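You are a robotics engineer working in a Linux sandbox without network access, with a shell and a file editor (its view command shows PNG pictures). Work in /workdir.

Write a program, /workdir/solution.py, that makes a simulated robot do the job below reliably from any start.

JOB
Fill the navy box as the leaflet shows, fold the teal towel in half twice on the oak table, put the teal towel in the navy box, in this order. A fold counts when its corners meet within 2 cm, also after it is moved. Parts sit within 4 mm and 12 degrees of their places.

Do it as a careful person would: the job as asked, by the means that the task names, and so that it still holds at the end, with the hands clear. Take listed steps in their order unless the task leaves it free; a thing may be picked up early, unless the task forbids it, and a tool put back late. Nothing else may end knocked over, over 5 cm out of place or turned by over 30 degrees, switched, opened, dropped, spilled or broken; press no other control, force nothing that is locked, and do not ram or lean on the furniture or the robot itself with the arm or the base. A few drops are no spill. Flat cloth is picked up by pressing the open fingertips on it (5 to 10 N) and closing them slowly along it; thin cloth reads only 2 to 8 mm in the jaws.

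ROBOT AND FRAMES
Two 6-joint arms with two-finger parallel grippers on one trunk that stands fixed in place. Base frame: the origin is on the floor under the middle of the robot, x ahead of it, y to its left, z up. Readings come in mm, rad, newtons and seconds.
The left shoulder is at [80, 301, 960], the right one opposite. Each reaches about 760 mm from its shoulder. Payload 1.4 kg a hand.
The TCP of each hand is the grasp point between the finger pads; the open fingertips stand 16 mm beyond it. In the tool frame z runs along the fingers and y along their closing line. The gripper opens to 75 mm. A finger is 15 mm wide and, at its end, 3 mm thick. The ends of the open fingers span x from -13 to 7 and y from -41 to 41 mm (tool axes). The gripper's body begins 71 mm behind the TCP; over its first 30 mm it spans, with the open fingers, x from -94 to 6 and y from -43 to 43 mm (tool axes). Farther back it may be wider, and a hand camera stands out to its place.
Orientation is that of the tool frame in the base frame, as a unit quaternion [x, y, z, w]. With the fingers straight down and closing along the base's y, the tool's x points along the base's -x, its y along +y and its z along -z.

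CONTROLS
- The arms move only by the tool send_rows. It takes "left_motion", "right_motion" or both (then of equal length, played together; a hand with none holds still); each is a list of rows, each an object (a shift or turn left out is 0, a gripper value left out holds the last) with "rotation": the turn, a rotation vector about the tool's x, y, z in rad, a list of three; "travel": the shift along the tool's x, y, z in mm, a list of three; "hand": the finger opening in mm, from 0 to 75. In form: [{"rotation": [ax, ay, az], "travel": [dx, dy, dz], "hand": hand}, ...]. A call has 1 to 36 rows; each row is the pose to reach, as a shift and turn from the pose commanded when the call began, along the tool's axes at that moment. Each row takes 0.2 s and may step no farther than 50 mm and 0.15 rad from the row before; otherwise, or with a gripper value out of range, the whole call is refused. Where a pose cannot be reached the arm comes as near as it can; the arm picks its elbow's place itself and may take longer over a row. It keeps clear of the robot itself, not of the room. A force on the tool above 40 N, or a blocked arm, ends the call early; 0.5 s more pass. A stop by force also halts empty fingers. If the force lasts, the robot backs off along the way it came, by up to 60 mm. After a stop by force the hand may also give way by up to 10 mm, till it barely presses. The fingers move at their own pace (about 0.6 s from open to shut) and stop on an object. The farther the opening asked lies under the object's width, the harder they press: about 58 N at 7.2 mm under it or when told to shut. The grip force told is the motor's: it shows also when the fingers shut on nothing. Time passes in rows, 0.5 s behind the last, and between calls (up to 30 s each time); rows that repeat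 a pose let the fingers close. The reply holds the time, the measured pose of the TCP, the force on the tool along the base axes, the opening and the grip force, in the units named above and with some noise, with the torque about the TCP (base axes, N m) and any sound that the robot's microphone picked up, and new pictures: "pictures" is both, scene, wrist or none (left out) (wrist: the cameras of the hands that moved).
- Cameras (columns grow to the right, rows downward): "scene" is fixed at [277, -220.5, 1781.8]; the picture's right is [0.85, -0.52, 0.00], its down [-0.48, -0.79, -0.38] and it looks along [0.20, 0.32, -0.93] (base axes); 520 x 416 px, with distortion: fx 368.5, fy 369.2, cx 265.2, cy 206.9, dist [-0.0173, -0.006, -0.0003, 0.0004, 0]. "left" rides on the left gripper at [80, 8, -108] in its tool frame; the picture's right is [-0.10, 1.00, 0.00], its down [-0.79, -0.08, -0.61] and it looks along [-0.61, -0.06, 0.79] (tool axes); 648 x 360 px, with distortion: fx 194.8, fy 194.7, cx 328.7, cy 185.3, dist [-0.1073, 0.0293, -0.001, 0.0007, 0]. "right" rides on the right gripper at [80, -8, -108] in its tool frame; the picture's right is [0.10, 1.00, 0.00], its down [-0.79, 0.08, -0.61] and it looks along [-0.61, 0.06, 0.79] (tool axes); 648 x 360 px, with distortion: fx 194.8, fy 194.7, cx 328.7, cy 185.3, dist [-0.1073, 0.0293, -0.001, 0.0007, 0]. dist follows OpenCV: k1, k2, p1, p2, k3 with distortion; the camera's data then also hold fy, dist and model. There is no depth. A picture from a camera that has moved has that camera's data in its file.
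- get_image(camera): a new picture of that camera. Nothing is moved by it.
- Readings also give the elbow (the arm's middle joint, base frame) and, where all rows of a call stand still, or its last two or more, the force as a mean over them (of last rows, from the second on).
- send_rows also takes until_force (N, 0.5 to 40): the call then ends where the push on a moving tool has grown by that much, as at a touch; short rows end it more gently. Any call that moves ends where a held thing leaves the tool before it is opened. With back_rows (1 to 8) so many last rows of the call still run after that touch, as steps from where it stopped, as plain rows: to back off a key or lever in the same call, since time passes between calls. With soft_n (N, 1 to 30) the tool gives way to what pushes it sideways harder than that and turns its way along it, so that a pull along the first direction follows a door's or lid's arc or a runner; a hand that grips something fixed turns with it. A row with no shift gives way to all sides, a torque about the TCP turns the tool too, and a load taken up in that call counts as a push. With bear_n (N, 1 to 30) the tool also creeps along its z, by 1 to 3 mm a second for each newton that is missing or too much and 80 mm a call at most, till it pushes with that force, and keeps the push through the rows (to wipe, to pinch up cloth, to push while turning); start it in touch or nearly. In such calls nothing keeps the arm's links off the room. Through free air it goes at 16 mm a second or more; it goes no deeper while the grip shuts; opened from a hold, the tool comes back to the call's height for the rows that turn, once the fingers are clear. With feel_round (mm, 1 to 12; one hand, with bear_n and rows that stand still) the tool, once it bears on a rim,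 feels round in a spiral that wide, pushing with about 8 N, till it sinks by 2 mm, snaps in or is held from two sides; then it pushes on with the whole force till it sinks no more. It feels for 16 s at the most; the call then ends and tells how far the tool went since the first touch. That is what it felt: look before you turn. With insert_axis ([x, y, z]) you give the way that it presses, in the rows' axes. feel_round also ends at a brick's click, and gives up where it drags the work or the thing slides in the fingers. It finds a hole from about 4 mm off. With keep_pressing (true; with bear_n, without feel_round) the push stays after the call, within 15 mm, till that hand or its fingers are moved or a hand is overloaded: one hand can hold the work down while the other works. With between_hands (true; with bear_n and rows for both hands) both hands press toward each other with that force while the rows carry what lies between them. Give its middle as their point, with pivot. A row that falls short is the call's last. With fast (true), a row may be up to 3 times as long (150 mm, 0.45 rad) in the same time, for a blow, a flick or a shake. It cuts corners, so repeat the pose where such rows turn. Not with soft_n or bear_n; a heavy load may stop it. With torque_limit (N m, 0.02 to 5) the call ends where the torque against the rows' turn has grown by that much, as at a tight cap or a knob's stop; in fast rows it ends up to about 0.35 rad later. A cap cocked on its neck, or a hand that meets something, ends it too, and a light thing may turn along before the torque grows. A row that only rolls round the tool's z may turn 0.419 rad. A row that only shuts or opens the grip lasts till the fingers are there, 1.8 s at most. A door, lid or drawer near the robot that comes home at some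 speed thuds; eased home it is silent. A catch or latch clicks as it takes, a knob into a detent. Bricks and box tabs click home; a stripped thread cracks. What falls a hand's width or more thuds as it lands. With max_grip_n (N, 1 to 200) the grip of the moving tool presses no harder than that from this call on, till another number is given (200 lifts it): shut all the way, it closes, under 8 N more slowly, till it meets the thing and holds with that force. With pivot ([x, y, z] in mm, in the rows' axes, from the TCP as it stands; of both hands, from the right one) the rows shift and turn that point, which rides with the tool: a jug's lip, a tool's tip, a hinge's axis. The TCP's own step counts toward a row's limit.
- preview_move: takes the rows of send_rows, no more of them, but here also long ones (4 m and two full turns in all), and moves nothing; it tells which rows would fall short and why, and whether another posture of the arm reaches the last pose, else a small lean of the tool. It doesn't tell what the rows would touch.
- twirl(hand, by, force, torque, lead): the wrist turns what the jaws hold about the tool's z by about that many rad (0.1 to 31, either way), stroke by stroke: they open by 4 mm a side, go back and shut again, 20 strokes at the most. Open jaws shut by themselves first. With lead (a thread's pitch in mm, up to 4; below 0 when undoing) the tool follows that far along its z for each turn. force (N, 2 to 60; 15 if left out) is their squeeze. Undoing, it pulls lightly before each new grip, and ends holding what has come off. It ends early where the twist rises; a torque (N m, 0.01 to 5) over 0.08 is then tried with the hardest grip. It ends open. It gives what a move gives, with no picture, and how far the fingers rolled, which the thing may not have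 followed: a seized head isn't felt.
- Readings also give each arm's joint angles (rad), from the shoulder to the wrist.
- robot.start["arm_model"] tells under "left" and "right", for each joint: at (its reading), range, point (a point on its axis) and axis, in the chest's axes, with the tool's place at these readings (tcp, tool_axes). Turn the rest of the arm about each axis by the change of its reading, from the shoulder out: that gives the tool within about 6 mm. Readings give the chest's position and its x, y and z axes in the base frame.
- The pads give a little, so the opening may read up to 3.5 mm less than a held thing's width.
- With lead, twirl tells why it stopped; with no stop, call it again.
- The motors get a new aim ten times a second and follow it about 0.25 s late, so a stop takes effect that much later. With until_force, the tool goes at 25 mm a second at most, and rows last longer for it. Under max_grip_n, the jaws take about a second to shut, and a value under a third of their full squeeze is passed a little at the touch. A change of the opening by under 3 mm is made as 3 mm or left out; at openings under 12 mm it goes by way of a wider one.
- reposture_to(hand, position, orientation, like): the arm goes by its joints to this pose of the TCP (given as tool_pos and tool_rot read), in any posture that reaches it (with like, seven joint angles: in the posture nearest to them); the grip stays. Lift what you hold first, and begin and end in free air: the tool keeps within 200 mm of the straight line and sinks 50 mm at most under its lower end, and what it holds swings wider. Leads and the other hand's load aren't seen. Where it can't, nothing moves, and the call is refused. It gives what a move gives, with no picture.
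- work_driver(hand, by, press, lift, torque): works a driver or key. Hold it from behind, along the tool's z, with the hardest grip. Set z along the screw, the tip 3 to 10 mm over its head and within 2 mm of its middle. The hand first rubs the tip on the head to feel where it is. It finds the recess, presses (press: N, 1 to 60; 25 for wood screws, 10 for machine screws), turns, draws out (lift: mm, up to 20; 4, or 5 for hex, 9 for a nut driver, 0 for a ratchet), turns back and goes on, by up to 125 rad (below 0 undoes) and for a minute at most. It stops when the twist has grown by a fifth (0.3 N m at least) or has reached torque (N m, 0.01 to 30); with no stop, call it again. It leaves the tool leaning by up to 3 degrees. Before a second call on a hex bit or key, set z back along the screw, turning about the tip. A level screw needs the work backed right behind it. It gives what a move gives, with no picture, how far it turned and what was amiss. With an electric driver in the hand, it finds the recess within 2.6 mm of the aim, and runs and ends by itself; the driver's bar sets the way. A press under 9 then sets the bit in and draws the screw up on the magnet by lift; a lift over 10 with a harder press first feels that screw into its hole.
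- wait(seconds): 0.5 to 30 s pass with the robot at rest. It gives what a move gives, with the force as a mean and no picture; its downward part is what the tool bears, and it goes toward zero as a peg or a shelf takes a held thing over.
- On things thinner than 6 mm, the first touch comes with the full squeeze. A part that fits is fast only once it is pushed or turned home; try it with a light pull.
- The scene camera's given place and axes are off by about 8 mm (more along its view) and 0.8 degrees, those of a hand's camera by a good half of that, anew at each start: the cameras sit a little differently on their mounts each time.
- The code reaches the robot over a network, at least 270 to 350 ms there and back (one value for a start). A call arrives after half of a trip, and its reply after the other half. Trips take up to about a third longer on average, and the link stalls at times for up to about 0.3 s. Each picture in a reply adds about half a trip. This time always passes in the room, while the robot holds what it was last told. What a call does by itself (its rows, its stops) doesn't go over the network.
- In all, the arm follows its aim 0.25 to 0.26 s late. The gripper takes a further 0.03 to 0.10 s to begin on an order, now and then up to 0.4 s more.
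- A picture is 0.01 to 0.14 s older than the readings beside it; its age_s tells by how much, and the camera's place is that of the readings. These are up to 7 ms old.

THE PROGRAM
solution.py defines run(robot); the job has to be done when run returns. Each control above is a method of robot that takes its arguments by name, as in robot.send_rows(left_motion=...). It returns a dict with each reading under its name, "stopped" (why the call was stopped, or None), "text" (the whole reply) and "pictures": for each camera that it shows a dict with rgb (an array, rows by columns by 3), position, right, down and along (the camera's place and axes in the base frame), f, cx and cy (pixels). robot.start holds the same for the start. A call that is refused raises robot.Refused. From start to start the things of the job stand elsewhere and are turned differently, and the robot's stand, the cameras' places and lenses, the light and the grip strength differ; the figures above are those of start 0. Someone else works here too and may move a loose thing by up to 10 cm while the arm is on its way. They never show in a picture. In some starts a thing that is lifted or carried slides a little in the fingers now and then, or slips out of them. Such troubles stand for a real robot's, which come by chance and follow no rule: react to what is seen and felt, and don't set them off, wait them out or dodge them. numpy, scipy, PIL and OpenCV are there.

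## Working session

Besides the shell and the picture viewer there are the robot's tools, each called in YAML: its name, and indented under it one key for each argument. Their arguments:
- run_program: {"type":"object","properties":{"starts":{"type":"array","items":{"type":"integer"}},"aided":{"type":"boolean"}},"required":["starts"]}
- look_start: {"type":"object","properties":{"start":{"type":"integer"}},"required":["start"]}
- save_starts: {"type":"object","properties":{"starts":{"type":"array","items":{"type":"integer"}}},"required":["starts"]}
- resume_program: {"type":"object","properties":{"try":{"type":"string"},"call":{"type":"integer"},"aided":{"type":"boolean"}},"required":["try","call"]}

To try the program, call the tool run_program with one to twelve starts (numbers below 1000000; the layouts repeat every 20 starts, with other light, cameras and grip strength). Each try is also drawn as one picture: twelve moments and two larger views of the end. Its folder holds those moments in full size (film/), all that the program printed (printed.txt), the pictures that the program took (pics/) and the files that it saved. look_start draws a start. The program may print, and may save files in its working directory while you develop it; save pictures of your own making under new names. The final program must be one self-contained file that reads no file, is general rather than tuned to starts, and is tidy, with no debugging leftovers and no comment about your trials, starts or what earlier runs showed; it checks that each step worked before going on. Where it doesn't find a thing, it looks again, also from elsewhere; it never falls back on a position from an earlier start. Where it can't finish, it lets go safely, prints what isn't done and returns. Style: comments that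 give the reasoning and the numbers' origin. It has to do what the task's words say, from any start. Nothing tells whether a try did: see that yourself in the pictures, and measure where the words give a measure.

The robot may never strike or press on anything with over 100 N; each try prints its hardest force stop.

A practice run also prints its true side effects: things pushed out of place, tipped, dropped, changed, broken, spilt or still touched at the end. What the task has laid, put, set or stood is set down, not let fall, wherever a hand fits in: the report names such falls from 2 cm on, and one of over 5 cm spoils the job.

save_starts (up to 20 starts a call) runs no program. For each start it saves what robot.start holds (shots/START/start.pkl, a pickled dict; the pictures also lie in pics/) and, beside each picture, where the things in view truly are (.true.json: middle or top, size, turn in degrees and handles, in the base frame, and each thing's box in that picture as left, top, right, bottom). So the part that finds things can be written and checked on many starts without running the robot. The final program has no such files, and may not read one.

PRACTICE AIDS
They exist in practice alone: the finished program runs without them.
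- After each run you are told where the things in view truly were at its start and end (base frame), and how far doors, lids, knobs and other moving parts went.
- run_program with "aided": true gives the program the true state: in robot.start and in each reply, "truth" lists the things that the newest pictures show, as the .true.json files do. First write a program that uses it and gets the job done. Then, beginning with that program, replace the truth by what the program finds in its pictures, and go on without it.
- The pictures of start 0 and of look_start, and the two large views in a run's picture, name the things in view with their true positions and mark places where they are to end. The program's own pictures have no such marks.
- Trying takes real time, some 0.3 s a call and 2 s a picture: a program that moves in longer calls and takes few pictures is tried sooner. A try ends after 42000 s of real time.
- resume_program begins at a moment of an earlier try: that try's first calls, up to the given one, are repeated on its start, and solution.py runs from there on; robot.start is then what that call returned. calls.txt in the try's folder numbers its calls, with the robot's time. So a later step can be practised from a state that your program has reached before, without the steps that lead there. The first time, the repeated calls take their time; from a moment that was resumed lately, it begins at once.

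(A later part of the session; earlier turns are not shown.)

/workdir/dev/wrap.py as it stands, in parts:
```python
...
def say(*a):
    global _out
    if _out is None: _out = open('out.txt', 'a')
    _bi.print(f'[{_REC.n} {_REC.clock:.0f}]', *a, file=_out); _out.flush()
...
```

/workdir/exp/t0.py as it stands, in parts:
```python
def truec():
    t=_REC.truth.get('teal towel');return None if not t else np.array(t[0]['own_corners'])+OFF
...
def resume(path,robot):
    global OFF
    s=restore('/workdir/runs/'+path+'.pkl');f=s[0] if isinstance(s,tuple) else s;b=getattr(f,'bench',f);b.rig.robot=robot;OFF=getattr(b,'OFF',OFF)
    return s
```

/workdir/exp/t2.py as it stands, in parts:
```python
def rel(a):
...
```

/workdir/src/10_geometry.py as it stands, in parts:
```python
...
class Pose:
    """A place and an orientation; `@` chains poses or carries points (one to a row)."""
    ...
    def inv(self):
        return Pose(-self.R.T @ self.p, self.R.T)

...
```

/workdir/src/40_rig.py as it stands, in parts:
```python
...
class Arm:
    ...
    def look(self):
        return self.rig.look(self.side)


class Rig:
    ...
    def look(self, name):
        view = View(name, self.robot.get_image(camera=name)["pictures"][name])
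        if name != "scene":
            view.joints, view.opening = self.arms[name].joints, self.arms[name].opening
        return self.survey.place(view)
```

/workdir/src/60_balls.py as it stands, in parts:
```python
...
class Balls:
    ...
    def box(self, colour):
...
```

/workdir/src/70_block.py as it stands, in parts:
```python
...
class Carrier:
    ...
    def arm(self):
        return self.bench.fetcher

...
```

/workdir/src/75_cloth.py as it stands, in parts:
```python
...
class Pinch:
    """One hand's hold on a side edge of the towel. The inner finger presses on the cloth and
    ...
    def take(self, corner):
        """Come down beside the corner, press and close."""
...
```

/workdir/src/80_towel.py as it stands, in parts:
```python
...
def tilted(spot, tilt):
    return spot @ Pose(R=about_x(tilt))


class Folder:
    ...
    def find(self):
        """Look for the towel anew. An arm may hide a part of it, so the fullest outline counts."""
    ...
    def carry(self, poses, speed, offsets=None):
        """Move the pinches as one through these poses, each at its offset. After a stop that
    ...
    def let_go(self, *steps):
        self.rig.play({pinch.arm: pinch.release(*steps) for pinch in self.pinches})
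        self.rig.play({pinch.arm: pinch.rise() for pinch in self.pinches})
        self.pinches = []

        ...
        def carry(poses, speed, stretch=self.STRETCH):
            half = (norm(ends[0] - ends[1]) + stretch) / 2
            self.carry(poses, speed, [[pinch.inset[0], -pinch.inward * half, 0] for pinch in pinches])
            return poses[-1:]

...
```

```bash
cd /workdir && cat src/60_balls.py src/65_parts.py
```

```text
# ---------------------------------------------------------------- the balls

# A ball is held near the fingertips, which then stay 3 mm over the rim of a cup.
BALL_IN_HAND = np.array([-1.0, 0.0, 8.5])
BALL_OPENING = 64.0
BALL_GRIP = 40.0  # N


def ball_axes(arm, middle, room=lambda pose: 20.0):
    """The tool axes that take a ball most nearly from above and with most room, and their
    cost; None if it is out of reach."""
    best = (math.inf, None)
    for lean in np.radians(sorted(range(-32, 58, 4), key=abs)):
        for heading in np.radians([0, 15, -15, 30, -30, 50, -50, 70, -70, 90, -90]):
            cost = abs(lean) + 0.1 * abs(heading)
            R = hand_axes(arm.bearing(middle) + heading, lean)
            pose = holding(middle, R, BALL_IN_HAND)
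            if cost < best[0] and min(arm.slack(pose), arm.slack(pose.raised(45))) > REACH_MARGIN:
                cost += max(0, 8 - room(pose)) * 0.08
                if cost < best[0]:
                    best = (cost, R)
    return best


class Balls:
    """Brings the balls to their cups. What the filling arm cannot reach, the other arm hands
    over by way of a cup of the block."""

    def __init__(self, bench):
        self.bench = bench

    def axes(self, arm, colour, middle):
        return ball_axes(arm, middle, partial(self.bench.room, opening=BALL_OPENING, but=colour))

    def lies_in(self, colour, cup):
        return norm((self.bench.balls[colour] - cup)[:2]) < 16

    def free_block_cups(self):
        return [cup for cup in BLOCK_CUPS
                if not any(self.lies_in(colour, self.bench.block @ cup) for colour in self.bench.balls)]

    def look_again(self, arm, colour):
        """Update a ball's place: from the hand if it is still about, else from the overviews.
        Gives the place as this arm's readings need it, if the hand saw it."""
        bench, ball = self.bench, self.bench.balls[colour]
        in_block = any(self.lies_in(colour, bench.block @ cup) for cup in BLOCK_CUPS)
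        view, block = bench.watch(arm, "block") if in_block else (arm.look(), None)
        found = find_ball(view, colour, ball, 45)
        if found is None:
            found = find_ball(view, colour, np.r_[ball[:2], TABLE_Z + BALL_R], 150)
        if found is None:
            bench.balls.update(bench.search({colour: partial(find_ball, colour=colour)}))
            return None
        bench.balls[colour] = bench.resting(found, view.pose.p)
        # Without a landmark, the arm's own height is less sure than the ball's distance.
        return arm.needs(view, found if block is None else bench.balls[colour])

    def held(self, arm):
        return 36 < arm.opening < 47

    def pick(self, arm, colour):
        bench = self.bench
        bench.make_way_for(arm)
        middle = bench.balls[colour]
        R = self.axes(arm, colour, middle)[1]
        if R is None:
            raise Trouble(f"the {colour} ball lies out of reach")
        arm.travel(holding(middle, R, BALL_IN_HAND).raised(48), BALL_OPENING)
        found = self.look_again(arm, colour)
        if found is None or norm(found - middle) > 18:
            return False
        grasp = holding(found, R, BALL_IN_HAND)
        arm.move(grasp.raised(32), 12)
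        found = self.look_again(arm, colour)
        if found is None or norm(found - middle) > 22:
            return False
        # A leaning finger reaches lower with its front corner, so it stays that much higher.
        grasp = holding(found, R, BALL_IN_HAND).raised(5 * norm(R[:2, 2]))
        if arm.approach(arm.eased(grasp, BALL_IN_HAND, 0.0), 8, 3.0):
            arm.grip(0, max_grip_n=BALL_GRIP)
            if self.held(arm) and arm.move(grasp.raised(30), 12) and self.held(arm):
                return True
        arm.move(grasp.raised(45), 15, BALL_OPENING)
        return False

    def put(self, arm, colour, name, cup):
        """Set the held ball into a cup of the box or the block."""
        bench = self.bench
        seat = cup + UP * BALL_SEATED

        def pose_for(thing):
            R = self.axes(arm, colour, thing @ seat)[1]
            if R is None:
                raise Trouble(f"the {name} stands out of reach")
            return holding(thing @ seat, R, BALL_IN_HAND)

        view, here = bench.visit(arm, name, lambda thing: pose_for(thing).raised(55), 0, SAFE_Z + 10)
        if here is not None and self.held(arm):
            # The ball may have slid in the fingers; the picture tells where it is now.
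            seen = find_ball(view, colour, view.tool @ BALL_IN_HAND, 12)
            slid = np.zeros(3) if seen is None else seen - view.tool @ BALL_IN_HAND
            rest = holding(here @ seat - slid, arm.pose.R, BALL_IN_HAND)
            rest = arm.eased(rest, BALL_IN_HAND)
            arm.play(arm.line(arm.wanted, arm.row(rest.raised(10)), 14)
                     + arm.line(arm.row(rest.raised(10)), arm.row(rest.raised(1)), 4))
            arm.grip(58)
            arm.move(rest.raised(55), 18, 58)
        elif self.held(arm):
            return self.put(arm, colour, name, cup)
        else:
            arm.grip(BALL_OPENING)
        bench.balls[colour] = bench.marks[name].pose @ seat
        self.look_again(arm, colour)

    def stow(self, colour):
        """One go at setting a ball in an outer cup of the block, where it is out of the way."""
        cups = [cup for cup in self.free_block_cups() if norm(cup - BLOCK_CUPS[1]) > 1]
        if cups and self.pick(self.bench.fetcher, colour):
            self.put(self.bench.fetcher, colour, "block", cups[0])

    def box(self, colour):
        bench, cup = self.bench, BALL_CUPS[colour]
        for _ in range(9):
            if self.lies_in(colour, bench.box @ cup):
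                return
            own, other = (self.axes(arm, colour, bench.balls[colour])[0] for arm in (bench.filler, bench.fetcher))
            relayed = any(self.lies_in(colour, bench.block @ seat) for seat in BLOCK_CUPS)
            if own < math.inf and (relayed or own < max(other, 0.7)):
                if self.pick(bench.filler, colour):
                    self.put(bench.filler, colour, "box", cup)
            else:
                relay = min(self.free_block_cups(), key=lambda seat: sum(
                    ball_axes(arm, bench.block @ seat)[0] for arm in (bench.filler, bench.fetcher)))
                if self.pick(bench.fetcher, colour):
                    self.put(bench.fetcher, colour, "block", relay)
        raise Trouble(f"the {colour} ball is not in its cup")


# ---------------------------------------------------------------- tees, repairer and marker

FLOOR = 6.0  # the height of the holes' floors, alike in the block and in the insert
PART_OPENING = 26.0
TEE_LENGTH = 70.0


class Part:
    """A part with its hole in the block and in the box. A flat one is held by its faces.
    Its key point is its top; that of the marker, a disc, is its middle."""

    def __init__(self, name, stock, slot, length, flat, disc=False):
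        self.name, self.stock, self.slot, self.length, self.flat, self.disc = name, stock, slot, length, flat, disc
        self.width = 4.0 if flat else 12.0
        # The pads take the upper 17 mm of a part; that leaves them 5 mm over the insert.
        self.in_hand = np.array([-1.5, 0.0, 21.0 if disc else -1.0])

    def key(self, hole):
        return np.array([hole[0], hole[1], FLOOR + (self.length / 2 if self.disc else self.length)])

    def axes(self, arm, block, box):
        """The cost and the tool axes (block frame, box frame) for taking and placing it; None
        if there are none. To stay upright, all but the disc need one and the same lean."""
        def ways(thing, hole):
            point = thing @ self.key(hole)
            headings = np.radians([90, -90]) if self.flat else arm.bearing(point) - thing.yaw + np.radians([0, 30, -30])
            for lean in np.radians([0, -6, 6, -12, 12, -18, 18, 24, 30, 36]):
                for heading in headings:
                    pose = holding(point, thing.R @ hand_axes(heading, lean), self.in_hand)
                    if min(arm.slack(pose), arm.slack(pose.raised(35))) > REACH_MARGIN:
                        yield heading, lean

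        # A flat part turned about is as good, but left as it stood if that costs little.
        options = [((abs(take[1]) + abs(place[1])) / 2 + 0.2 * (self.flat and take[0] != place[0]), take, place)
                   for take, place in itertools.product(ways(block, self.stock), ways(box, self.slot))
                   if self.disc or take[1] == place[1]]
        if not options:
            return math.inf, None, None
        cost, take, place = min(options, key=lambda option: option[0])
        return cost, hand_axes(*take), hand_axes(*place)


PARTS = [Part(f"tee {k + 1}", stock, hole, TEE_LENGTH, False)
         for k, (stock, hole) in enumerate(zip(STOCK_TEES, TEE_HOLES))]
PARTS += [Part("pitch repairer", STOCK_REPAIRER, REPAIRER_SLOT, 72.0, True),
          Part("ball marker", STOCK_MARKER, MARKER_SLOT, 40.0, True, disc=True)]


def tee_head(view, near, reach):
    """The middle of a tee's top face, within reach of a point at its height, or None. Seen from
    above, the head is a disc 12 mm wide that is much redder than what lies round it."""
    spots = near - UP * 2 + grid(reach, 0.5)
    disc, ring = np.vstack([circle(2, 5), circle(4.5, 12)]), circle(8, 16)
    inner, outer = (view.colours(view.project(spots[:, None] + offsets @ facing(view, near)))
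                    for offsets in (disc, ring))
    inner, outer = (np.log((rgb[..., 0] + 4) / (rgb[..., 1] + 4)) for rgb in (inner, outer))
    score = np.minimum(inner, 0.8).mean(1) - np.clip(outer, 0.25, 0.8).mean(1)
    best = (score > score.max() - 0.015) & (np.linalg.norm(spots - spots[score.argmax()], axis=1) < 5)
    return spots[best].mean(0) + UP * 2 if score.max() > 0.18 else None


def tee_tip(view, top, tip):
    """Follow a held tee's shaft over the insert to its end. Gives that pixel, or None."""
    start, end = view.project([top, tip])
    along = unit(end - start) * view.scale(tip)
    side = np.array([-along[1], along[0]])
    # A strip of the picture round the supposed tip, in steps of 0.2 mm, with the shaft lengthwise.
    ahead, aside = np.arange(-26, 32, 0.2), np.arange(-14, 14.1, 0.2)
    strip = view.colours(end + ahead[:, None, None] * along + aside[:, None] * side)
    ground = is_green(strip)
    if ground.mean() < 0.3:
        return None
    red, green, _ = channels(strip)
    # The first measure is zero on the insert, lit or shaded, and in a hole; the second is zero
    # on the tee (its green is 0.6 of its red), so that a lit side does not shift the outline.
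    orange = red - np.median(red[ground] / green[ground]) * green
    cover = 1 - (green - 0.6 * red) / np.median((green - 0.6 * red)[ground])
    # The end has 10 mm of shaft behind it and none ahead of it or beside it.
    behind, front = (ndimage.uniform_filter(orange, (size, 20), origin=(origin, 0), mode="nearest")
                     for size, origin in ((51, 25), (21, -10)))
    beside = np.maximum(np.roll(behind, 28, 1), np.roll(behind, -28, 1))
    score = (behind - front - beside)[60:-25, 28:-28]
    row, column = np.add(np.unravel_index(score.argmax(), score.shape), (60, 28))
    profile = orange[row - 30:row + 20, column - 5:column + 6].mean(1)
    if score.max() < 12 or profile[-1] > profile[:12].mean() / 2:
        return None
    across = np.median(cover[row - 50:row - 10, column - 28:column + 29], 0)
    middle = aside[column - 28:column + 29][across > across.max() / 2].mean()
    last = row - 30 + np.flatnonzero(profile > profile[:12].mean() / 2)[-1]
    return end + ahead[last] * along + middle * side


def tip_in_hand(view, top, tip):
    """A tee swivels on its head between the pads. Gives its tip anew, in the tool's frame."""
    pixel = tee_tip(view, *(view.tool @ [top, tip]))
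    if pixel is None:
        return tip
    ray, head = view.rays(pixel), view.tool @ top - view.pose.p
    beyond = math.sqrt(max(norm(tip - top) ** 2 - norm(np.cross(ray, head)) ** 2, 0))
    return view.tool.inv() @ (view.pose.p + ray * (ray @ head + beyond))


class Parts:
    """Moves the small parts from the block to their holes in the insert."""

    # Where a flat part is tried if it does not go in: across its slot, then also along it.
    NUDGES = [(0, 0), (0, 0), (0.9, 0), (-0.9, 0), (0, 1.5), (0, -1.5), (1.8, 0), (-1.8, 0),
              (0.9, 2), (-0.9, -2), (0.9, -2), (-0.9, 2), (0, 3.5), (0, -3.5), (2.7, 0), (-2.7, 0)]

    def __init__(self, bench):
        self.bench = bench
        self.arm = bench.filler

    def held(self, part):
        return max(part.width - 4, 1.0) < self.arm.opening < part.width + 2

    def take(self, part):
        """Draw a part from the block. Gives its two ends in the tool's frame, or None."""
        bench, arm = self.bench, self.arm

        def above(block):
            R = part.axes(arm, block, bench.box)[1]
            if R is None:
                raise Trouble(f"the {part.name} stands out of reach")
            return block @ holding(part.key(part.stock), R, part.in_hand).raised(32)

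        view, here = bench.visit(arm, "block", above, PART_OPENING, SAFE_Z + 10)
        if here is None:
            return None
        R, key = above(here).R, part.key(part.stock)
        # A tee leans in its hole, so that its head may be 5 mm off, or far more after a slip.
        # It is sighted until it shows midway between the fingers, which then hide none of it.
        for _ in range(0 if part.flat else 3):
            head = tee_head(view, bench.block @ key, 8)
            head = tee_head(view, bench.block @ key, 22) if head is None else head
            if head is None:
                return None
            key = bench.block.inv() @ head
            if abs((view.tool.inv() @ head)[1]) < 4:
                break
            arm.move(holding(here @ key, R, part.in_hand).raised(32), 8)
            view, seen = bench.watch(arm, "block")
            here = seen or here
        grasp = holding(here @ key, R, part.in_hand)
        if arm.approach(grasp, 8):
            # A leaning tee jams if it is pushed farther over, so it is righted as it is drawn.
            righting = here.R @ (part.key(part.stock) - key) * 0.7
            ends = arm.pose.inv() @ np.array([here @ key, here @ [*part.stock[:2], FLOOR] - righting])
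            ends[:, 1] = 0  # the pads bring it into their middle plane
            arm.grip(0, max_grip_n=200)
            if self.held(part) and self.draw_out(grasp.shifted(righting)) and self.held(part):
                return ends
            if self.held(part):
                arm.move(grasp, 3)
        arm.grip(PART_OPENING)
        arm.move(grasp.raised(35), 12)
        return None

    def draw_out(self, grasp):
        """Tells whether the part came free. If it jams, the arm sags under the block's 5 N."""
        arm = self.arm
        for height, speed in ((2, 4), (18, 5), (35, 10)):
            pose = grasp.raised(height)
            if not arm.move(pose, speed) or arm.force[2] < -2.2 and arm.pose.p[2] < pose.p[2] - 6:
                return False
        return True

    def insert(self, part, ends):
        """Find the hole by pecking: the part is lowered, and lifted again where it meets the
        insert, so that it is never dragged. Tells whether it went home."""
        bench, arm = self.bench, self.arm
        top, tip = ends

        def above(box):
            R = part.axes(arm, bench.block, box)[2]
            if R is None:
                raise Trouble("the box stands out of reach")
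            return holding(box @ part.slot, box.R @ R, lowest(R)).raised(16)

        def lowest(R):
            return top - R.T @ UP * part.length / 2 if part.disc else tip

        view, here = bench.visit(arm, "box", above, 0, TABLE_Z + 100 + part.length)
        if here is None:
            return False
        R = above(here).R
        tip = lowest(R) if part.flat else tip_in_hand(view, top, tip)
        offset = np.zeros(3)  # where the hand lands, less where it is sent
        for across, along in self.NUDGES:
            if not self.held(part):
                return False
            askew = np.cross(R @ unit(tip - top), -UP)
            if not part.flat and norm(askew) > 0.025:
                R = arm.eased(holding(bench.box @ part.slot, turn(askew) @ R, tip), tip).R
            nudge = np.array([across, along, 0]) * (1 if part.flat else 0.6)
            entry = holding(bench.box @ (part.slot + nudge) - offset, R, tip)
            if self.peck(entry, tip):
                return True
            view, here = bench.watch(arm, "box")
            if here is None:
                return False
            # The part now stands on the insert, so the picture tells exactly where its end is.
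            landed = (view.tool @ tip - entry @ tip) * [1, 1, 0]
            offset = landed if norm(landed - offset) < 5 else offset
            pixel = None if part.flat else tee_tip(view, *(view.tool @ [top, tip]))
            end = view.tool @ tip if pixel is None else view.on_level(pixel, TABLE_Z + INSERT_TOP)
            tip = view.tool.inv() @ np.r_[end[:2], TABLE_Z + INSERT_TOP]
        return False

    def peck(self, entry, tip):
        """Lower a part's tip through the entry, as long as it goes freely. Tells whether it is home.

        Friction and play leave the hand a millimetre or two off, according to the way each joint
        last moved. So every joint backs off first, and comes in the way that it will go down:
        then each peck lands off by the same amount, which can be allowed for."""
        arm = self.arm
        high, low, deep = (arm.row(entry.raised(height)) for height in (14, 4, -5))
        back = low - np.where(deep >= high, 1, -1) * np.maximum(np.abs(low - high), 0.014)
        lift = arm.row(arm.pose.raised(max(0, (entry.raised(10) @ tip - arm.pose @ tip)[2])))
        rows = arm.line(arm.wanted, lift, 8) + [back, back] + arm.line(back, low, 6) + [low]
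        arm.play(rows + arm.line(low, deep, 3))
        # It goes on in stages, as the wrist would buckle under a part that stands on the rim.
        for depth, further in ((5, 11), (11, INSERT_TOP - FLOOR)):
            if (entry @ tip - arm.pose @ tip)[2] < depth - 2.5 or arm.force[2] > 4.5:
                return False
            arm.move(entry.raised(-further), 4)
        return (entry @ tip - arm.pose @ tip)[2] > 14

    def box(self, part):
        arm = self.arm
        for _ in range(5):
            ends = self.take(part)
            if ends is None:
                continue
            if not self.insert(part, ends):
                break
            arm.grip(PART_OPENING)
            arm.move(arm.pose.raised(35), 14)
            return
        raise Trouble(f"the {part.name} is not in its place")
```

```bash
cd /workdir && cat src/70_block.py src/90_run.py; cat exp/p.py; cat dev/b.sh dev/t.sh dev/g.sh; ls exp dev
```

```text
# ---------------------------------------------------------------- the block

class Carrier:
    """No arm reaches both the block and the box. So one arm carries the block to the open
    towel, where the other reaches it, and puts it back when it is empty."""

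    OPENING = 44.0  # one finger in the middle cup, the other outside: 22 mm of wood between

    def __init__(self, bench):
        self.bench = bench
        self.home = None  # where the block stood before it was first taken

    @property
    def arm(self):
        return self.bench.fetcher

    def grasp(self, *places):
        """The lean needed to hold the block at all these places, and the tool's pose on it."""
        for lean in np.radians([0, 6, -6, 12, 18, 24]):
            grasp = holding(np.array([2.0 + 8 * lean, 59.0, 9.5]), hand_axes(0, lean), FINGERTIP)
            if all(self.arm.slack((place @ grasp).raised(lift)) > REACH_MARGIN + 0.03
                   for place in places for lift in (0, 45)):
                return abs(lean), grasp
        return math.inf, None

    def effort(self, place):
        """How hard it is to empty the block at this place."""
        bench = self.bench
        costs = [part.axes(bench.filler, place, bench.box)[0] for part in (PARTS[5], PARTS[4], PARTS[0])]
        return sum(costs) / 2 if max(costs) == math.inf else sum(costs) / 2 + min(
            sum(ball_axes(arm, place @ cup)[0] for arm in (bench.filler, bench.fetcher)) for cup in BLOCK_CUPS[:2]) / 2

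    def balls_in_way(self, goal):
        """The balls that the block would strike on its way, and one that fills its middle cup."""
        block = self.bench.block

        def in_way(ball):
            if within(block.inv() @ ball, 0, BLOCK_SIZE[:2]):
                return norm((ball - block @ BLOCK_CUPS[1])[:2]) < 16
            return any(box_distance(ball, block.blend(goal, share), -BLOCK_SIZE / 2, BLOCK_SIZE * [0.5, 0.5, 3])
                       < BALL_R + 6 for share in np.linspace(0.1, 1, 10))

        return [colour for colour, ball in self.bench.balls.items() if in_way(ball)]

    def station(self):
        """The best place for the block: well on the towel and clear of the box."""
        bench = self.bench
        corners = BLOCK_SIZE * [[0.5, 0.5, 0], [0.5, -0.5, 0], [-0.5, 0.5, 0], [-0.5, -0.5, 0]]
        best = (math.inf, None)
        for swing in np.radians([0, -20, 20, -40, 40]):
            for x in (0, -25, 25, -50, -75, -95):
                for y in np.arange(-100, 101, 25):
                    place = Pose(bench.towel @ [x, y, LAYER], about_z(bench.box.yaw + swing))
                    cost = 0.3 * abs(swing) + 0.003 * abs(x + 25) + 0.5 * len(self.balls_in_way(place))
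                    if cost < best[0] and np.abs(bench.box.inv() @ (place @ corners))[:, 1].min() > BOX_SIZE[1] / 2 + 30:
                        cost += self.grasp(bench.block, place)[0]
                        if cost < best[0]:
                            best = min(best, (cost + self.effort(place), place), key=lambda option: option[0])
        if best[1] is None:
            raise Trouble("no place for the block is within reach of both arms")
        return best[1]

    def held(self):
        return 19 < self.arm.opening < 30

    def carry(self, goal):
        """One go at carrying the block; wherever it ends, it is set down and let go."""
        bench, arm = self.bench, self.arm

        def above(block):
            grasp = self.grasp(block, goal)[1]
            if grasp is None:
                raise Trouble("the block stands out of reach")
            return (block @ grasp).raised(45)

        _, here = bench.visit(arm, "block", above, self.OPENING)
        if here is None:
            return
        self.home = self.home or bench.block
        taken = above(here).raised(-45)
        arm.move(taken.raised(20), 14)
        arm.settle(taken.raised(20), 1.5, 9)
        if not arm.approach(taken, 5, 2.5):
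            arm.move(taken.raised(45), 12)
            return
        arm.grip(0, max_grip_n=200)
        # It is carried just clear of the towel's edge, so that a slip does no harm.
        start, hold = bench.block, arm.pose.inv() @ here
        reached = start
        for share in (0, 0, 0.3, 0.65, 1):
            pose = start.blend(goal, share).at_height(TABLE_Z + 19) @ hold.inv()
            if not (self.held() and arm.move(pose, 22 if share else 7, 0)):
                break
            reached = start.blend(goal, share)
            arm.settle(pose, 3.0)
            hold = self.in_hand(hold)
        else:
            arm.move(goal.raised(7) @ hold.inv(), 6)
            arm.settle(goal.raised(7) @ hold.inv(), 3.0)
        if self.held():
            # As the table takes the weight, the droop goes out of the arm. Wood on wood strikes
            # hard, so this is done at 12 mm a second.
            reached = bench.landmark("block", arm.pose @ hold).pose
            arm.droop = np.zeros(6)
            arm.play(arm.line(inverse(arm.side, arm.aim), arm.row(reached @ hold.inv()), 2.5), 0)
        arm.droop = np.zeros(6)
        arm.grip(self.OPENING)
        arm.move(arm.pose.raised(45), 12)
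        bench.marks["block"] = bench.landmark("block", reached)
        for colour, ball in bench.balls.items():
            if within(start.inv() @ ball, 0, BLOCK_SIZE[:2]):
                bench.balls[colour] = bench.block @ (start.inv() @ ball)
        if bench.watch(arm, "block")[1] is None:
            bench.find_again("block")

    def in_hand(self, hold):
        """The block tips a little in the fingers; see how it now hangs from the tool."""
        view = self.arm.look()
        sighting = Landmark(block_edges, view.tool @ hold).spot(view, 6, 3)
        return view.tool.inv() @ view.pose @ sighting[0].inv() if sighting else hold

    def move_to(self, goal, close_enough):
        for _ in range(7):
            in_way = self.balls_in_way(goal)
            if in_way:
                Balls(self.bench).stow(in_way[0])
                continue
            self.carry(goal)
            gap = self.bench.block.twist_to(goal)
            if norm(gap[3:5]) < close_enough and abs(gap[2]) < 0.12:
                return
        raise Trouble("the block could not be carried")

    def needed(self):
        return self.effort(self.bench.block) > 1.5

    def bring(self):
        self.move_to(self.station(), 15)

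    def put_aside(self, bed):
        """Take the block off the towel, to its home or beyond: the hands need 5 cm between it
        and the towel's end, where that is to be folded."""
        bench = self.bench
        home = self.home or bench.block
        lack = TOWEL_SIZE[1] / 2 + 50 - (bed.inv() @ home @ (BLOCK_SIZE * grid(1, 1) / 2))[:, 1].min()
        places = [home.shifted(bed.R @ [x, share * max(lack, 0), 0]) for share in (1, 0.6, 0) for x in (0, -25, -50)]
        place = next((place for place in places if self.grasp(bench.block, place)[1]), home)
        if norm(place.p - bench.block.p) > 15:
            self.move_to(place, 15)

    def put_back(self):
        if self.home is not None:
            self.move_to(self.home, 12)


# ---------------------------------------------------------------- the job

def steps(bench, carrier):
    """The steps in their order, each with the words for it."""
    def bring_block():
        if carrier.needed():
            carrier.bring()

    return ([("look round", bench.look_round), ("bring the block within reach", bring_block)]
            + [(f"box the {colour} ball", lambda colour=colour: Balls(bench).box(colour)) for colour in BALL_CUPS]
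            + [(f"box {part.name}", lambda part=part: Parts(bench).box(part)) for part in PARTS]
            + [("clear the towel", lambda: carrier.put_aside(Folder(bench).bed())),
               ("fold the towel twice and lay it in the box", lambda: Folder(bench).finish())])


def run(robot):
    bench = Bench(robot)
    carrier = Carrier(bench)
    job = steps(bench, carrier)
    tidying = [(f"empty the {side} hand", arm.set_down) for side, arm in bench.rig.arms.items()]
    tidying += [("put the block back", carrier.put_back), ("draw the arms back", bench.park)]
    undone = []
    for k, (words, step) in enumerate(job + tidying):
        # The job's steps have their order, so none is begun after one that failed.
        if undone and k < len(job):
            undone.append(words)
            continue
        try:
            step()
        except (Trouble, robot.Refused) as trouble:
            undone.append(f"{words} ({trouble})")
    print("Not done: " + "; ".join(undone) if undone else "Done.")
def run(robot):
    f=resume('047_start10/ck_t2',robot);b=f.bench;rig=f.rig
    def st(t): rig.look('scene');say('==',t,(b.box.inv()@truec()[3]).round(),rel(F2),p.arm.opening)
    p=Pinch(b.filler,1,4);s=f.take(p,(DEPTH,));st('take')
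    bay=f.bay(p,b.box)
    way=lambda fr,*P:[tilted(fr@Pose([0,y,z]),t) for y,z,t in P]
    last=way(s,(0,0,p.steepest),(0,25,.4));f.carry(last,10);st('lift')
    for P in PATH:
        last=last[-1:]+way(bay,P);f.carry(last,12);st(P)
    f.let_go((56,0,0));st('end');f.find()
DEPTH=70;PATH=[(225,50,.4),(170,70,.4),(120,70,.4),(70,70,.4),(40,58,.35),(10,45,.3),(-4,22,.2)]
cd /workdir && python3 dev/build.py exp/t0.py exp/t2.py exp/trace.py exp/full.py $@
cd /workdir && python3 dev/build.py exp/t0.py exp/t2.py exp/t1.py exp/p.py
for d in runs/$1*; do echo $d; grep -v "^  \|Traceback\|checkpoint\|real\|^$" $d/out.txt | grep -v "${2:-zzzz}" | sed 's/array//g;s/  */ /g' | cut -c1-160; done
dev:
b.sh
base0.py
blkposes.pkl
build.py
calls.py
cam0.py
col.py
ed.py
fit0.py
fit1.py
fit2.py
fr.py
g.sh
held.py
ideal.py
kin0.py
lag.py
leaf.py
lib.py
mont.py
pics.py
rep.py
show.py
summ.py
t.sh
t_dry.py
t_find.py
t_plan.py
t_survey.py
t_towel.py
tips0.py
tips1.py
wrap.py
x.py

exp:
common.py
e1.py
e10.py
e11.py
e2.py
e3.py
e4.py
e5.py
e6.py
e7.py
e8.py
e9.py
full.py
p.py
r.py
t0.py
t1.py
t2.py
trace.py
```

```bash
cd /workdir && cat exp/t0.py exp/t2.py exp/t1.py exp/trace.py exp/full.py; cat dev/wrap.py dev/build.py
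```

```text
def truec():
    t=_REC.truth.get('teal towel');return None if not t else np.array(t[0]['own_corners'])+OFF
def tc(frame=None):
    C=truec()
    if C is None: return ''
    if frame is not None: C=Pose(frame.p*[1,1,0]+[0,0,740],frame.R).inv()@C
    return str(np.round(C).astype(int).tolist()).replace(' ','')+f" top{_REC.truth['teal towel'][0]['top_z']-740:.0f}"
OFF=np.zeros(3)
def setoff(bench):
    """truth -> survey frame, from box and block"""
    global OFF
    OFF=np.mean([bench.marks[k].pose.p-_REC.truth[n][0]['centre'] for k,n in(('box','navy box'),('block','wooden stock block')) if n in _REC.truth],0)*[1,1,0];bench.OFF=OFF
def resume(path,robot):
    global OFF
    s=restore('/workdir/runs/'+path+'.pkl');f=s[0] if isinstance(s,tuple) else s;b=getattr(f,'bench',f);b.rig.robot=robot;OFF=getattr(b,'OFF',OFF)
    return s
def rel(a):
    C=truec();d=np.round(C-C[3]).astype(int);sp=max(norm((C[i]-C[j])[:2]) for i,j in a)
    return f"2nd{d[0,:2].tolist()} 3rd{d[1,:2].tolist()} top{d[2,:2].tolist()} z{np.round(C[:3,2]-C[3,2]).astype(int).tolist()} ** {sp:.0f}".replace(', ',',')
F1=[(0,3),(1,2)];F2=list(itertools.combinations(range(4),2))
_take=Pinch.take
def take(self,corner):
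    C=truec();e=np.zeros(3) if C is None else min(C-corner.p,key=lambda v:norm(v[:2]))
    try: _take(self,corner)
    finally: say(' take',self.arm.side[0],self.layers,'inset',self.inset[:2].round(),'tip',(corner.inv()@self.tip)[:2].round(),'op',self.arm.opening,'F',self.arm.force[2].round(),f'{self.lean:.2f}/{self.heading}')
Pinch.take=take
_foot=Folder.foot
def foot(self,guess,reach):
    r=_foot(self,guess,reach);C=truec();fr=r or guess
    say(' foot',None if r is None else (r.p-guess.p)[:2].round(),'' if C is None else np.round(fr.inv()@C[[3,2]])[:,:2].tolist());return r
Folder.foot=foot
def stage(f,k):
    try: (f.first_fold,f.second_fold,f.lay_in_box)[k]()
    except Lost: say('LOST');f.put_down();f.find();raise
    f.find();C=truec()
    ex=''
    if k==0:
        d=np.round(C[0]-C[3]),np.round(C[1]-C[2]);ex=f'L{d[0][:2]} R{d[1][:2]} gap{(f.bench.box.inv()@C[1:3])[:,1].min()-125:.0f}'
    else: ex=rel(F2)
    if k==2: ex+=f' bay{(f.bench.box.inv()@f.frame.p-BAY_MIDDLE)[:2].round()}'
    say('STAGE',k,f.size.round(),ex);checkpoint(f'f{k+1}',f)
def run(robot):
    bench=Bench(robot);bench.look_round();setoff(bench);Carrier(bench).put_aside();checkpoint('look',bench)
    f=Folder(bench);f.find();say('open',f.size.round())
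    body(f)
import functools as _ft
def _brief(x):
    if isinstance(x,Pose): return f'P{np.round(x.p,1)}y{math.degrees(x.yaw):.1f}'
    if isinstance(x,Arm): return x.side
    if isinstance(x,Part): return x.name
    if isinstance(x,View): return 'v'
    if isinstance(x,(tuple,list)): return '('+','.join(map(_brief,x))+')'
    if isinstance(x,dict): return '{'+','.join(f'{k}:{_brief(v)}' for k,v in x.items())+'}'
    if isinstance(x,np.ndarray): return str(np.round(x,1).tolist())
    if isinstance(x,float): return f'{x:.2f}'
    return 'f' if callable(x) else str(x)[:30]
def trace(cls,*names,extra=None):
    for name in names:
        def mk(f,name):
            def g(self,*a,**k):
                r=f(self,*a,**k);say(cls.__name__+'.'+name,_brief(a),'->',_brief(r),extra(self,a,r) if extra else '');return r
            return g
        setattr(cls,name,mk(getattr(cls,name),name))
def near_truth(name,p):
    ts=_REC.seen.get(name) if hasattr(_REC,'seen') else None
    if not ts: return ''
    t=min(ts,key=lambda t:norm(np.array(t['centre'])-p));return f"T{t['centre']}t{t['tilt']}z{t['foot_top_z']}"
_N={'box':'navy box','block':'wooden stock block'}
trace(Bench,'search','calibrate')
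0 and trace(Bench,'watch',extra=lambda s,a,r:near_truth(_N[a[1]],np.zeros(3)))
trace(Survey,'sight_fingers')
trace(Balls,'pick','put')
trace(Balls,'look_again',extra=lambda s,a,r:near_truth(a[1]+' gift ball',np.zeros(3)))
trace(Parts,'take','insert',extra=lambda s,a,r:f'w{s.arm.opening}')
_peck=Parts.peck
def _pk(s,entry,tip):
    m=getattr(s,'miss',None);s.miss=None;r=_peck(s,entry,tip);say('   lastmiss',_brief(m),'tip',_brief(tip),r,'at',_brief(s.arm.pose@tip-entry@tip),'F',s.arm.force);return r
Parts.peck=_pk
trace(Carrier,'station','carry','needed','in_hand',extra=lambda s,a,r:near_truth(_N['block'],np.zeros(3))+f' droop{np.round(s.arm.droop[3:])} z{s.arm.pose.p[2]:.0f}')
trace(Arm,'anchor');trace(Arm,'approach',extra=lambda s,a,r:f'{_brief(s.pose.p-a[0].p)} {s.force} droop{_brief(s.droop[3:])}')
_th=tee_head
def tee_head(v,near,reach):
    r=_th(v,near,reach);say('   head',_brief(None if r is None else r-near));return r
_steps=steps
def steps(bench,carrier):
    def wrap(w,s):
        def g():
            try: s()
            except Trouble as e: say('NOTE',w,e);raise
            if w=='look round' and _REC.truth: setoff(bench)
            tag={'look round':'look','bring the block within reach':'block','box the white ball':'balls','box ball marker':'parts','clear the towel':'filled'}.get(w)
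            if tag: checkpoint(tag,(bench,carrier))
        return w,g
    return [wrap(*x) for x in _steps(bench,carrier)]
_find=Folder.find
def find(f):
    _find(f);C=truec();k=getattr(f,'k',0);f.k=k+1;ex=''
    if C is not None:
        if f.size[1]>300: ex=f'L{np.round(C[0]-C[3])[:2]} R{np.round(C[1]-C[2])[:2]} gap{(f.bench.box.inv()@C[1:3])[:,1].min()-125:.0f}' if f.size[0]<200 else ''
        else: ex=rel(F2)+(f' bay{(f.bench.box.inv()@f.frame.p-BAY_MIDDLE)[:2].round()}' if f.boxed() else '')
    say('NOTE towel',f.size.round(),ex);checkpoint(f't{k}',f)
Folder.find=find
_pd=Folder.put_down
def pd(f):
    if f.pinches: say('NOTE put_down',[p.arm.opening for p in f.pinches])
    _pd(f)
Folder.put_down=pd


# ================================================================ DEV WRAPPER (not in the final program)
import pickle as _pickle, sys as _sys, types as _types, traceback as _tb, os as _os, time as _time, builtins as _bi, io as _io
np.set_printoptions(precision=2, suppress=True, linewidth=200)
_out = None
def say(*a):
    global _out
    if _out is None: _out = open('out.txt', 'a')
    _bi.print(f'[{_REC.n} {_REC.clock:.0f}]', *a, file=_out); _out.flush()
class _P(_pickle.Pickler):
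    def persistent_id(self, o):
        if isinstance(o, Rec): return 'robot'
        if isinstance(o, np.ndarray) and o.dtype == np.float32 and o.size > 500000: return 'none'
        if isinstance(o, (type, _types.FunctionType)) and globals().get(getattr(o, '__name__', '')) is o and getattr(o, '__module__', None) == __name__: return 'g:' + o.__name__
class _U(_pickle.Unpickler):
    def persistent_load(self, k): return _REC if k == 'robot' else None if k == 'none' else globals()[k[2:]]
def checkpoint(tag, state):
    _P(open(f'ck_{tag}.pkl', 'wb')).dump((_REC.n, state)); say('checkpoint', tag)
def restore(path):
    n, state = _U(open(path, 'rb')).load(); _REC.n = n
    return state
class Rec:
    def __init__(s, robot):
        s.r = robot; s.n = 0; s.start = robot.start; s.Refused = robot.Refused; s.clock = 0; s.truth = {}
        s.f = open('log.pkl', 'wb'); s.note('start', {}, robot.start)
    def note(s, name, kw, r):
        s.clock = r.get('clock', s.clock)
        if r.get('pictures'):
            seen = {}
            for t in r.get('truth', []) or []:
                if 'top' in t: continue
                seen.setdefault(t['name'], []).append(t)
            s.truth.update(seen); s.seen = seen
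        q = dict(r); q['pictures'] = {k: {**v, 'rgb': cv2.imencode('.png', v['rgb'])[1]} for k, v in (r.get('pictures') or {}).items()}
        _pickle.dump((s.n, name, kw, q), s.f); s.f.flush()
    def __getattr__(s, name):
        f = getattr(s.r, name)
        def g(**kw):
            r = f(**kw)
            if name != 'preview_move' or True: s.n += 1
            s.note(name, kw, r)
            if name == 'send_rows' and (r['stopped'] or 'out of reach' in r['text']):
                say('  !', r['stopped'], [l for l in r['text'].split('\n') if 'out of reach' in l])
            return r
        return g
_real_run = run
def run(robot):
    global _REC
    _REC = Rec(robot); t0 = _time.time()
    try: _real_run(_REC)
    except Exception: say(_tb.format_exc()); _bi.print(_tb.format_exc()[-400:])
    say('real', round(_time.time() - t0))
"""python3 dev/build.py [final | exp files...]"""
import glob,sys
s=''.join(open(f).read() for f in sorted(glob.glob('/workdir/src/*.py')))
if sys.argv[1:]!=['final']:
    for f in sys.argv[1:]: s+='\n\n'+open(f).read()
    s+=open('/workdir/dev/wrap.py').read()
compile(s,'solution.py','exec')
open('/workdir/solution.py','w').write(s);print(len(s.split('\n')),'lines')
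```

```bash
cd /workdir && sh dev/g.sh 048; ls runs | tail -20; ls runs/048*; cat dev/rep.py
```

```text
runs/048_start10
[318 614] take r 4 inset [76. 58.] tip [85. 65.] op 13.9 F 5.0 0.25/0.0
[319 614] == take [-160. 674. 3.] 2nd[-2,7] 3rd[3,-1] top[4,-12] z[4,20,20] ** 20 13.9
[321 616] == lift [-160. 675. 3.] 2nd[-1,7] 3rd[3,-2] top[4,-13] z[4,20,20] ** 21 13.6
[323 624] == (225, 50, 0.4) [-21. 299. 3.] 2nd[-3,8] 3rd[3,0] top[5,-11] z[4,20,20] ** 21 13.6
[325 627] == (170, 70, 0.4) [-10. 240. 3.] 2nd[-2,7] 3rd[3,-1] top[4,-12] z[4,19,20] ** 20 13.6
[327 629] == (120, 70, 0.4) [ -5. 202. 3.] 2nd[-2,7] 3rd[2,0] top[3,-11] z[5,14,18] ** 19 13.6
[329 632] == (70, 70, 0.4) [ -6. 159. 3.] 2nd[-4,-1] 3rd[2,3] top[-1,-11] z[11,41,48] ** 14 13.6
[331 634] == (40, 58, 0.35) [-12. 120. 18.] 2nd[-3,-1] 3rd[2,-9] top[1,-20] z[6,13,13] ** 20 13.6
[333 636] == (10, 45, 0.3) [-10. 109. 9.] 2nd[-3,-2] 3rd[1,-12] top[0,-23] z[5,19,20] ** 23 13.6
[335 638] == (-4, 22, 0.2) [ -9. 100. 9.] 2nd[-3,-1] 3rd[1,-11] top[-1,-23] z[5,19,20] ** 23 13.6
[338 643] == end [ -9. 100. 9.] 2nd[-3,-1] 3rd[1,-11] top[-1,-22] z[5,19,20] ** 22 56.3
042_start19
043_start1
043_start2
043_start4
043_start9
044_start17
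044_start2
044_start3
044_start9
045_start9
046_start9
047_start0
047_start1
047_start10
047_start15
047_start17
047_start4
047_start5
047_start7
048_start10
calls.txt
film
film.png
log.pkl
out.txt
pics
printed.txt
solution.py
"""python3 dev/rep.py run: brief report per start"""
import sys,glob,re
for d in sorted(glob.glob(f'/workdir/runs/{sys.argv[1]}*')):
    T=open(d+'/out.txt').read().split('\n');o=[]
    for l in T:
        n=l[1:].split(' ')[0]
        if 'sight_fingers' in l: o.append('f'+l.split('-> ')[1].strip().replace(' ',''))
        elif 'lastmiss' in l: o.append('+' if 'True' in l else '-')
        elif '  ! ' in l: o.append(f'\n   {l[:110]}')
        elif 'approach' in l and 'False' in l: o.append(f'\n   {l[:130]}')
        elif ('Balls.pick' in l or 'Parts.' in l) and ('False' in l or '> None' in l): o.append(f'\n   {l[:90]}')
        elif 'Carrier.carry' in l: o.append('carry')
        elif ' take [' in l or ' take l' in l or ' take r' in l: o.append(re.sub(r'[ .]+(?=[] -])','',l.split(' take ')[1]) if ' 1 inset' not in l else 'op'+l.split(' op ')[1].split()[0])
        elif 'Balls.put' in l: o.append('b')
        elif 'Bench.search' in l: o.append('S'+n)
        elif 'Trouble' in l and 'raise' not in l or 'Error' in l or l.startswith('NOTE') or '] NOTE' in l: o.append('\n   '+l[:160])
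        elif 'checkpoint' in l: o.append(l.split()[-1]+'@'+n)
    print(d.split('/')[-1],' '.join(o))
```

```bash
cd /workdir && ls runs | wc -l && cat > exp/p.py <<'E'
import glob as _g
def run(robot):
    DEPTH,PATH=V[len(_g.glob('/workdir/runs/*'))-N0];say(DEPTH,PATH,_os.getcwd())
    f=resume('047_start10/ck_t2',robot);b=f.bench;rig=f.rig
    def st(t): rig.look('scene');say('==',t,(b.box.inv()@truec()[3]).round(),rel(F2),p.arm.opening)
    p=Pinch(b.filler,1,4);s=f.take(p,(DEPTH,));st('take')
    bay=f.bay(p,b.box)
    way=lambda fr,*P:[tilted(fr@Pose([0,y,z]),t) for y,z,t in P]
    last=way(s,(0,0,p.steepest),(0,25,.4));f.carry(last,10)
    for P in PATH:
        last=last[-1:]+way(bay,P);f.carry(last,12);st(P)
    f.let_go((56,0,0));st('end');f.find()
V=[(35,[(225,50,.4),(170,70,.4),(70,70,.4),(10,45,.3),(-10,22,.2)]),
(70,[(225,50,.4),(190,110,.3),(170,170,.2),(150,205,.1),(90,205,.1),(80,165,.1),(50,120,.2),(10,70,.3),(-10,22,.2)]),
(70,[(225,50,.4),(170,110,.3),(120,130,.3),(60,130,.3),(20,90,.3),(0,50,.3),(-10,22,.2)]),
(70,[(225,50,.4),(170,50,.4),(70,45,.4),(10,35,.3),(-10,22,.2)])]
E
echo "N0=$(ls runs | wc -l)" >> exp/p.py; sh dev/t.sh
```

```text
81
2394 lines
```

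resume_program:
  try: "047_start10"
  call: 310
  aided: true

```text
start 10: the program ran to its end; ended at 675 s after 45 calls; force stops 0; side effects: none; picture: runs/049_start10/film.png
truly, at the start (base frame, mm): white gift ball middle [520.0, 450.0, 761.0], turned -154.0 degrees; yellow gift ball middle [711.0, 340.0, 761.0], turned -168.0 degrees; pink gift ball middle [628.0, 258.0, 761.0], turned -13.0 degrees; orange golf tee middle [351.0, 290.0, 781.0], turned -92.0 degrees; orange golf tee middle [386.0, 290.0, 781.0], turned -92.0 degrees; orange golf tee middle [422.0, 289.0, 781.0], turned -92.0 degrees; orange golf tee middle [458.0, 287.0, 781.0], turned -92.0 degrees; silver pitch repairer middle [506.0, 285.0, 782.0], turned -92.0 degrees; red ball marker middle [556.0, 284.0, 766.0], turned -92.0 degrees; teal towel middle [558.0, 37.0, 743.0], its own corners [[421.0, 240.0, 743.0], [409.0, -141.0, 743.0], [686.0, -160.0, 743.0], [698.0, 220.0, 745.0]], 100% lying open; oak table top [640.0, 0.0, 740.0], turned -90.0 degrees; navy box top [561.0, -335.0, 746.0], turned -90.0 degrees; navy box middle [500.0, -335.0, 757.0], turned -90.0 degrees; wooden stock block middle [458.0, 324.0, 751.0], turned -92.0 degrees
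truly, at the end (base frame, mm): white gift ball middle [427.0, -260.0, 777.0], turned -15.0 degrees; yellow gift ball middle [427.0, -335.0, 777.0], turned 64.0 degrees; pink gift ball middle [427.0, -410.0, 777.0], turned -162.0 degrees; orange golf tee middle [368.0, -232.0, 781.0], turned -112.0 degrees; orange golf tee middle [369.0, -264.0, 781.0], turned -119.0 degrees; orange golf tee middle [369.0, -293.0, 781.0], turned -119.0 degrees; orange golf tee middle [368.0, -325.0, 781.0], turned -122.0 degrees; silver pitch repairer middle [368.0, -367.0, 782.0], turned -90.0 degrees; red ball marker middle [367.0, -421.0, 766.0], turned -90.0 degrees; teal towel middle [570.0, -378.0, 766.0], its own corners [[499.0, -289.0, 749.0], [506.0, -302.0, 767.0], [499.0, -312.0, 769.0], [504.0, -312.0, 749.0]], 23% lying open; oak table top [640.0, 0.0, 740.0], turned -90.0 degrees; navy box top [561.0, -335.0, 746.0], turned -90.0 degrees; navy box middle [500.0, -335.0, 757.0], turned -90.0 degrees; wooden stock block middle [457.0, 466.0, 751.0], turned -92.0 degrees
```

resume_program:
  try: "047_start10"
  call: 310
  aided: true

```text
start 10: the program ran to its end; ended at 668 s after 41 calls; force stops 0; side effects: none; picture: runs/050_start10/film.png
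truly, at the start (base frame, mm): white gift ball middle [520.0, 450.0, 761.0], turned -154.0 degrees; yellow gift ball middle [711.0, 340.0, 761.0], turned -168.0 degrees; pink gift ball middle [628.0, 258.0, 761.0], turned -13.0 degrees; orange golf tee middle [351.0, 290.0, 781.0], turned -92.0 degrees; orange golf tee middle [386.0, 290.0, 781.0], turned -92.0 degrees; orange golf tee middle [422.0, 289.0, 781.0], turned -92.0 degrees; orange golf tee middle [458.0, 287.0, 781.0], turned -92.0 degrees; silver pitch repairer middle [506.0, 285.0, 782.0], turned -92.0 degrees; red ball marker middle [556.0, 284.0, 766.0], turned -92.0 degrees; teal towel middle [558.0, 37.0, 743.0], its own corners [[421.0, 240.0, 743.0], [409.0, -141.0, 743.0], [686.0, -160.0, 743.0], [698.0, 220.0, 745.0]], 100% lying open; oak table top [640.0, 0.0, 740.0], turned -90.0 degrees; navy box top [561.0, -335.0, 746.0], turned -90.0 degrees; navy box middle [500.0, -335.0, 757.0], turned -90.0 degrees; wooden stock block middle [458.0, 324.0, 751.0], turned -92.0 degrees
truly, at the end (base frame, mm): white gift ball middle [427.0, -260.0, 777.0], turned -15.0 degrees; yellow gift ball middle [427.0, -335.0, 777.0], turned 64.0 degrees; pink gift ball middle [427.0, -410.0, 777.0], turned -162.0 degrees; orange golf tee middle [368.0, -232.0, 781.0], turned -112.0 degrees; orange golf tee middle [369.0, -264.0, 781.0], turned -119.0 degrees; orange golf tee middle [369.0, -293.0, 781.0], turned -119.0 degrees; orange golf tee middle [368.0, -325.0, 781.0], turned -122.0 degrees; silver pitch repairer middle [368.0, -367.0, 782.0], turned -90.0 degrees; red ball marker middle [367.0, -421.0, 766.0], turned -90.0 degrees; teal towel middle [563.0, -347.0, 759.0], its own corners [[486.0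, -254.0, 754.0], [490.0, -273.0, 767.0], [489.0, -283.0, 769.0], [488.0, -257.0, 749.0]], 28% lying open; oak table top [640.0, 0.0, 740.0], turned -90.0 degrees; navy box top [561.0, -335.0, 746.0], turned -90.0 degrees; navy box middle [500.0, -335.0, 757.0], turned -90.0 degrees; wooden stock block middle [457.0, 466.0, 751.0], turned -92.0 degrees
```

resume_program:
  try: "047_start10"
  call: 310
  aided: true

```text
start 10: the program ran to its end; ended at 664 s after 37 calls; force stops 0; side effects: none; picture: runs/051_start10/film.png
truly, at the start (base frame, mm): white gift ball middle [520.0, 450.0, 761.0], turned -154.0 degrees; yellow gift ball middle [711.0, 340.0, 761.0], turned -168.0 degrees; pink gift ball middle [628.0, 258.0, 761.0], turned -13.0 degrees; orange golf tee middle [351.0, 290.0, 781.0], turned -92.0 degrees; orange golf tee middle [386.0, 290.0, 781.0], turned -92.0 degrees; orange golf tee middle [422.0, 289.0, 781.0], turned -92.0 degrees; orange golf tee middle [458.0, 287.0, 781.0], turned -92.0 degrees; silver pitch repairer middle [506.0, 285.0, 782.0], turned -92.0 degrees; red ball marker middle [556.0, 284.0, 766.0], turned -92.0 degrees; teal towel middle [558.0, 37.0, 743.0], its own corners [[421.0, 240.0, 743.0], [409.0, -141.0, 743.0], [686.0, -160.0, 743.0], [698.0, 220.0, 745.0]], 100% lying open; oak table top [640.0, 0.0, 740.0], turned -90.0 degrees; navy box top [561.0, -335.0, 746.0], turned -90.0 degrees; navy box middle [500.0, -335.0, 757.0], turned -90.0 degrees; wooden stock block middle [458.0, 324.0, 751.0], turned -92.0 degrees
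truly, at the end (base frame, mm): white gift ball middle [427.0, -260.0, 777.0], turned -15.0 degrees; yellow gift ball middle [427.0, -335.0, 777.0], turned 64.0 degrees; pink gift ball middle [427.0, -410.0, 777.0], turned -162.0 degrees; orange golf tee middle [368.0, -232.0, 781.0], turned -112.0 degrees; orange golf tee middle [369.0, -264.0, 781.0], turned -119.0 degrees; orange golf tee middle [369.0, -293.0, 781.0], turned -119.0 degrees; orange golf tee middle [368.0, -325.0, 781.0], turned -122.0 degrees; silver pitch repairer middle [368.0, -367.0, 782.0], turned -90.0 degrees; red ball marker middle [367.0, -421.0, 766.0], turned -90.0 degrees; teal towel middle [560.0, -328.0, 758.0], its own corners [[487.0, -231.0, 754.0], [490.0, -249.0, 766.0], [489.0, -257.0, 769.0], [491.0, -232.0, 749.0]], 27% lying open; oak table top [640.0, 0.0, 740.0], turned -90.0 degrees; navy box top [561.0, -335.0, 746.0], turned -90.0 degrees; navy box middle [500.0, -335.0, 757.0], turned -90.0 degrees; wooden stock block middle [457.0, 466.0, 751.0], turned -92.0 degrees
```

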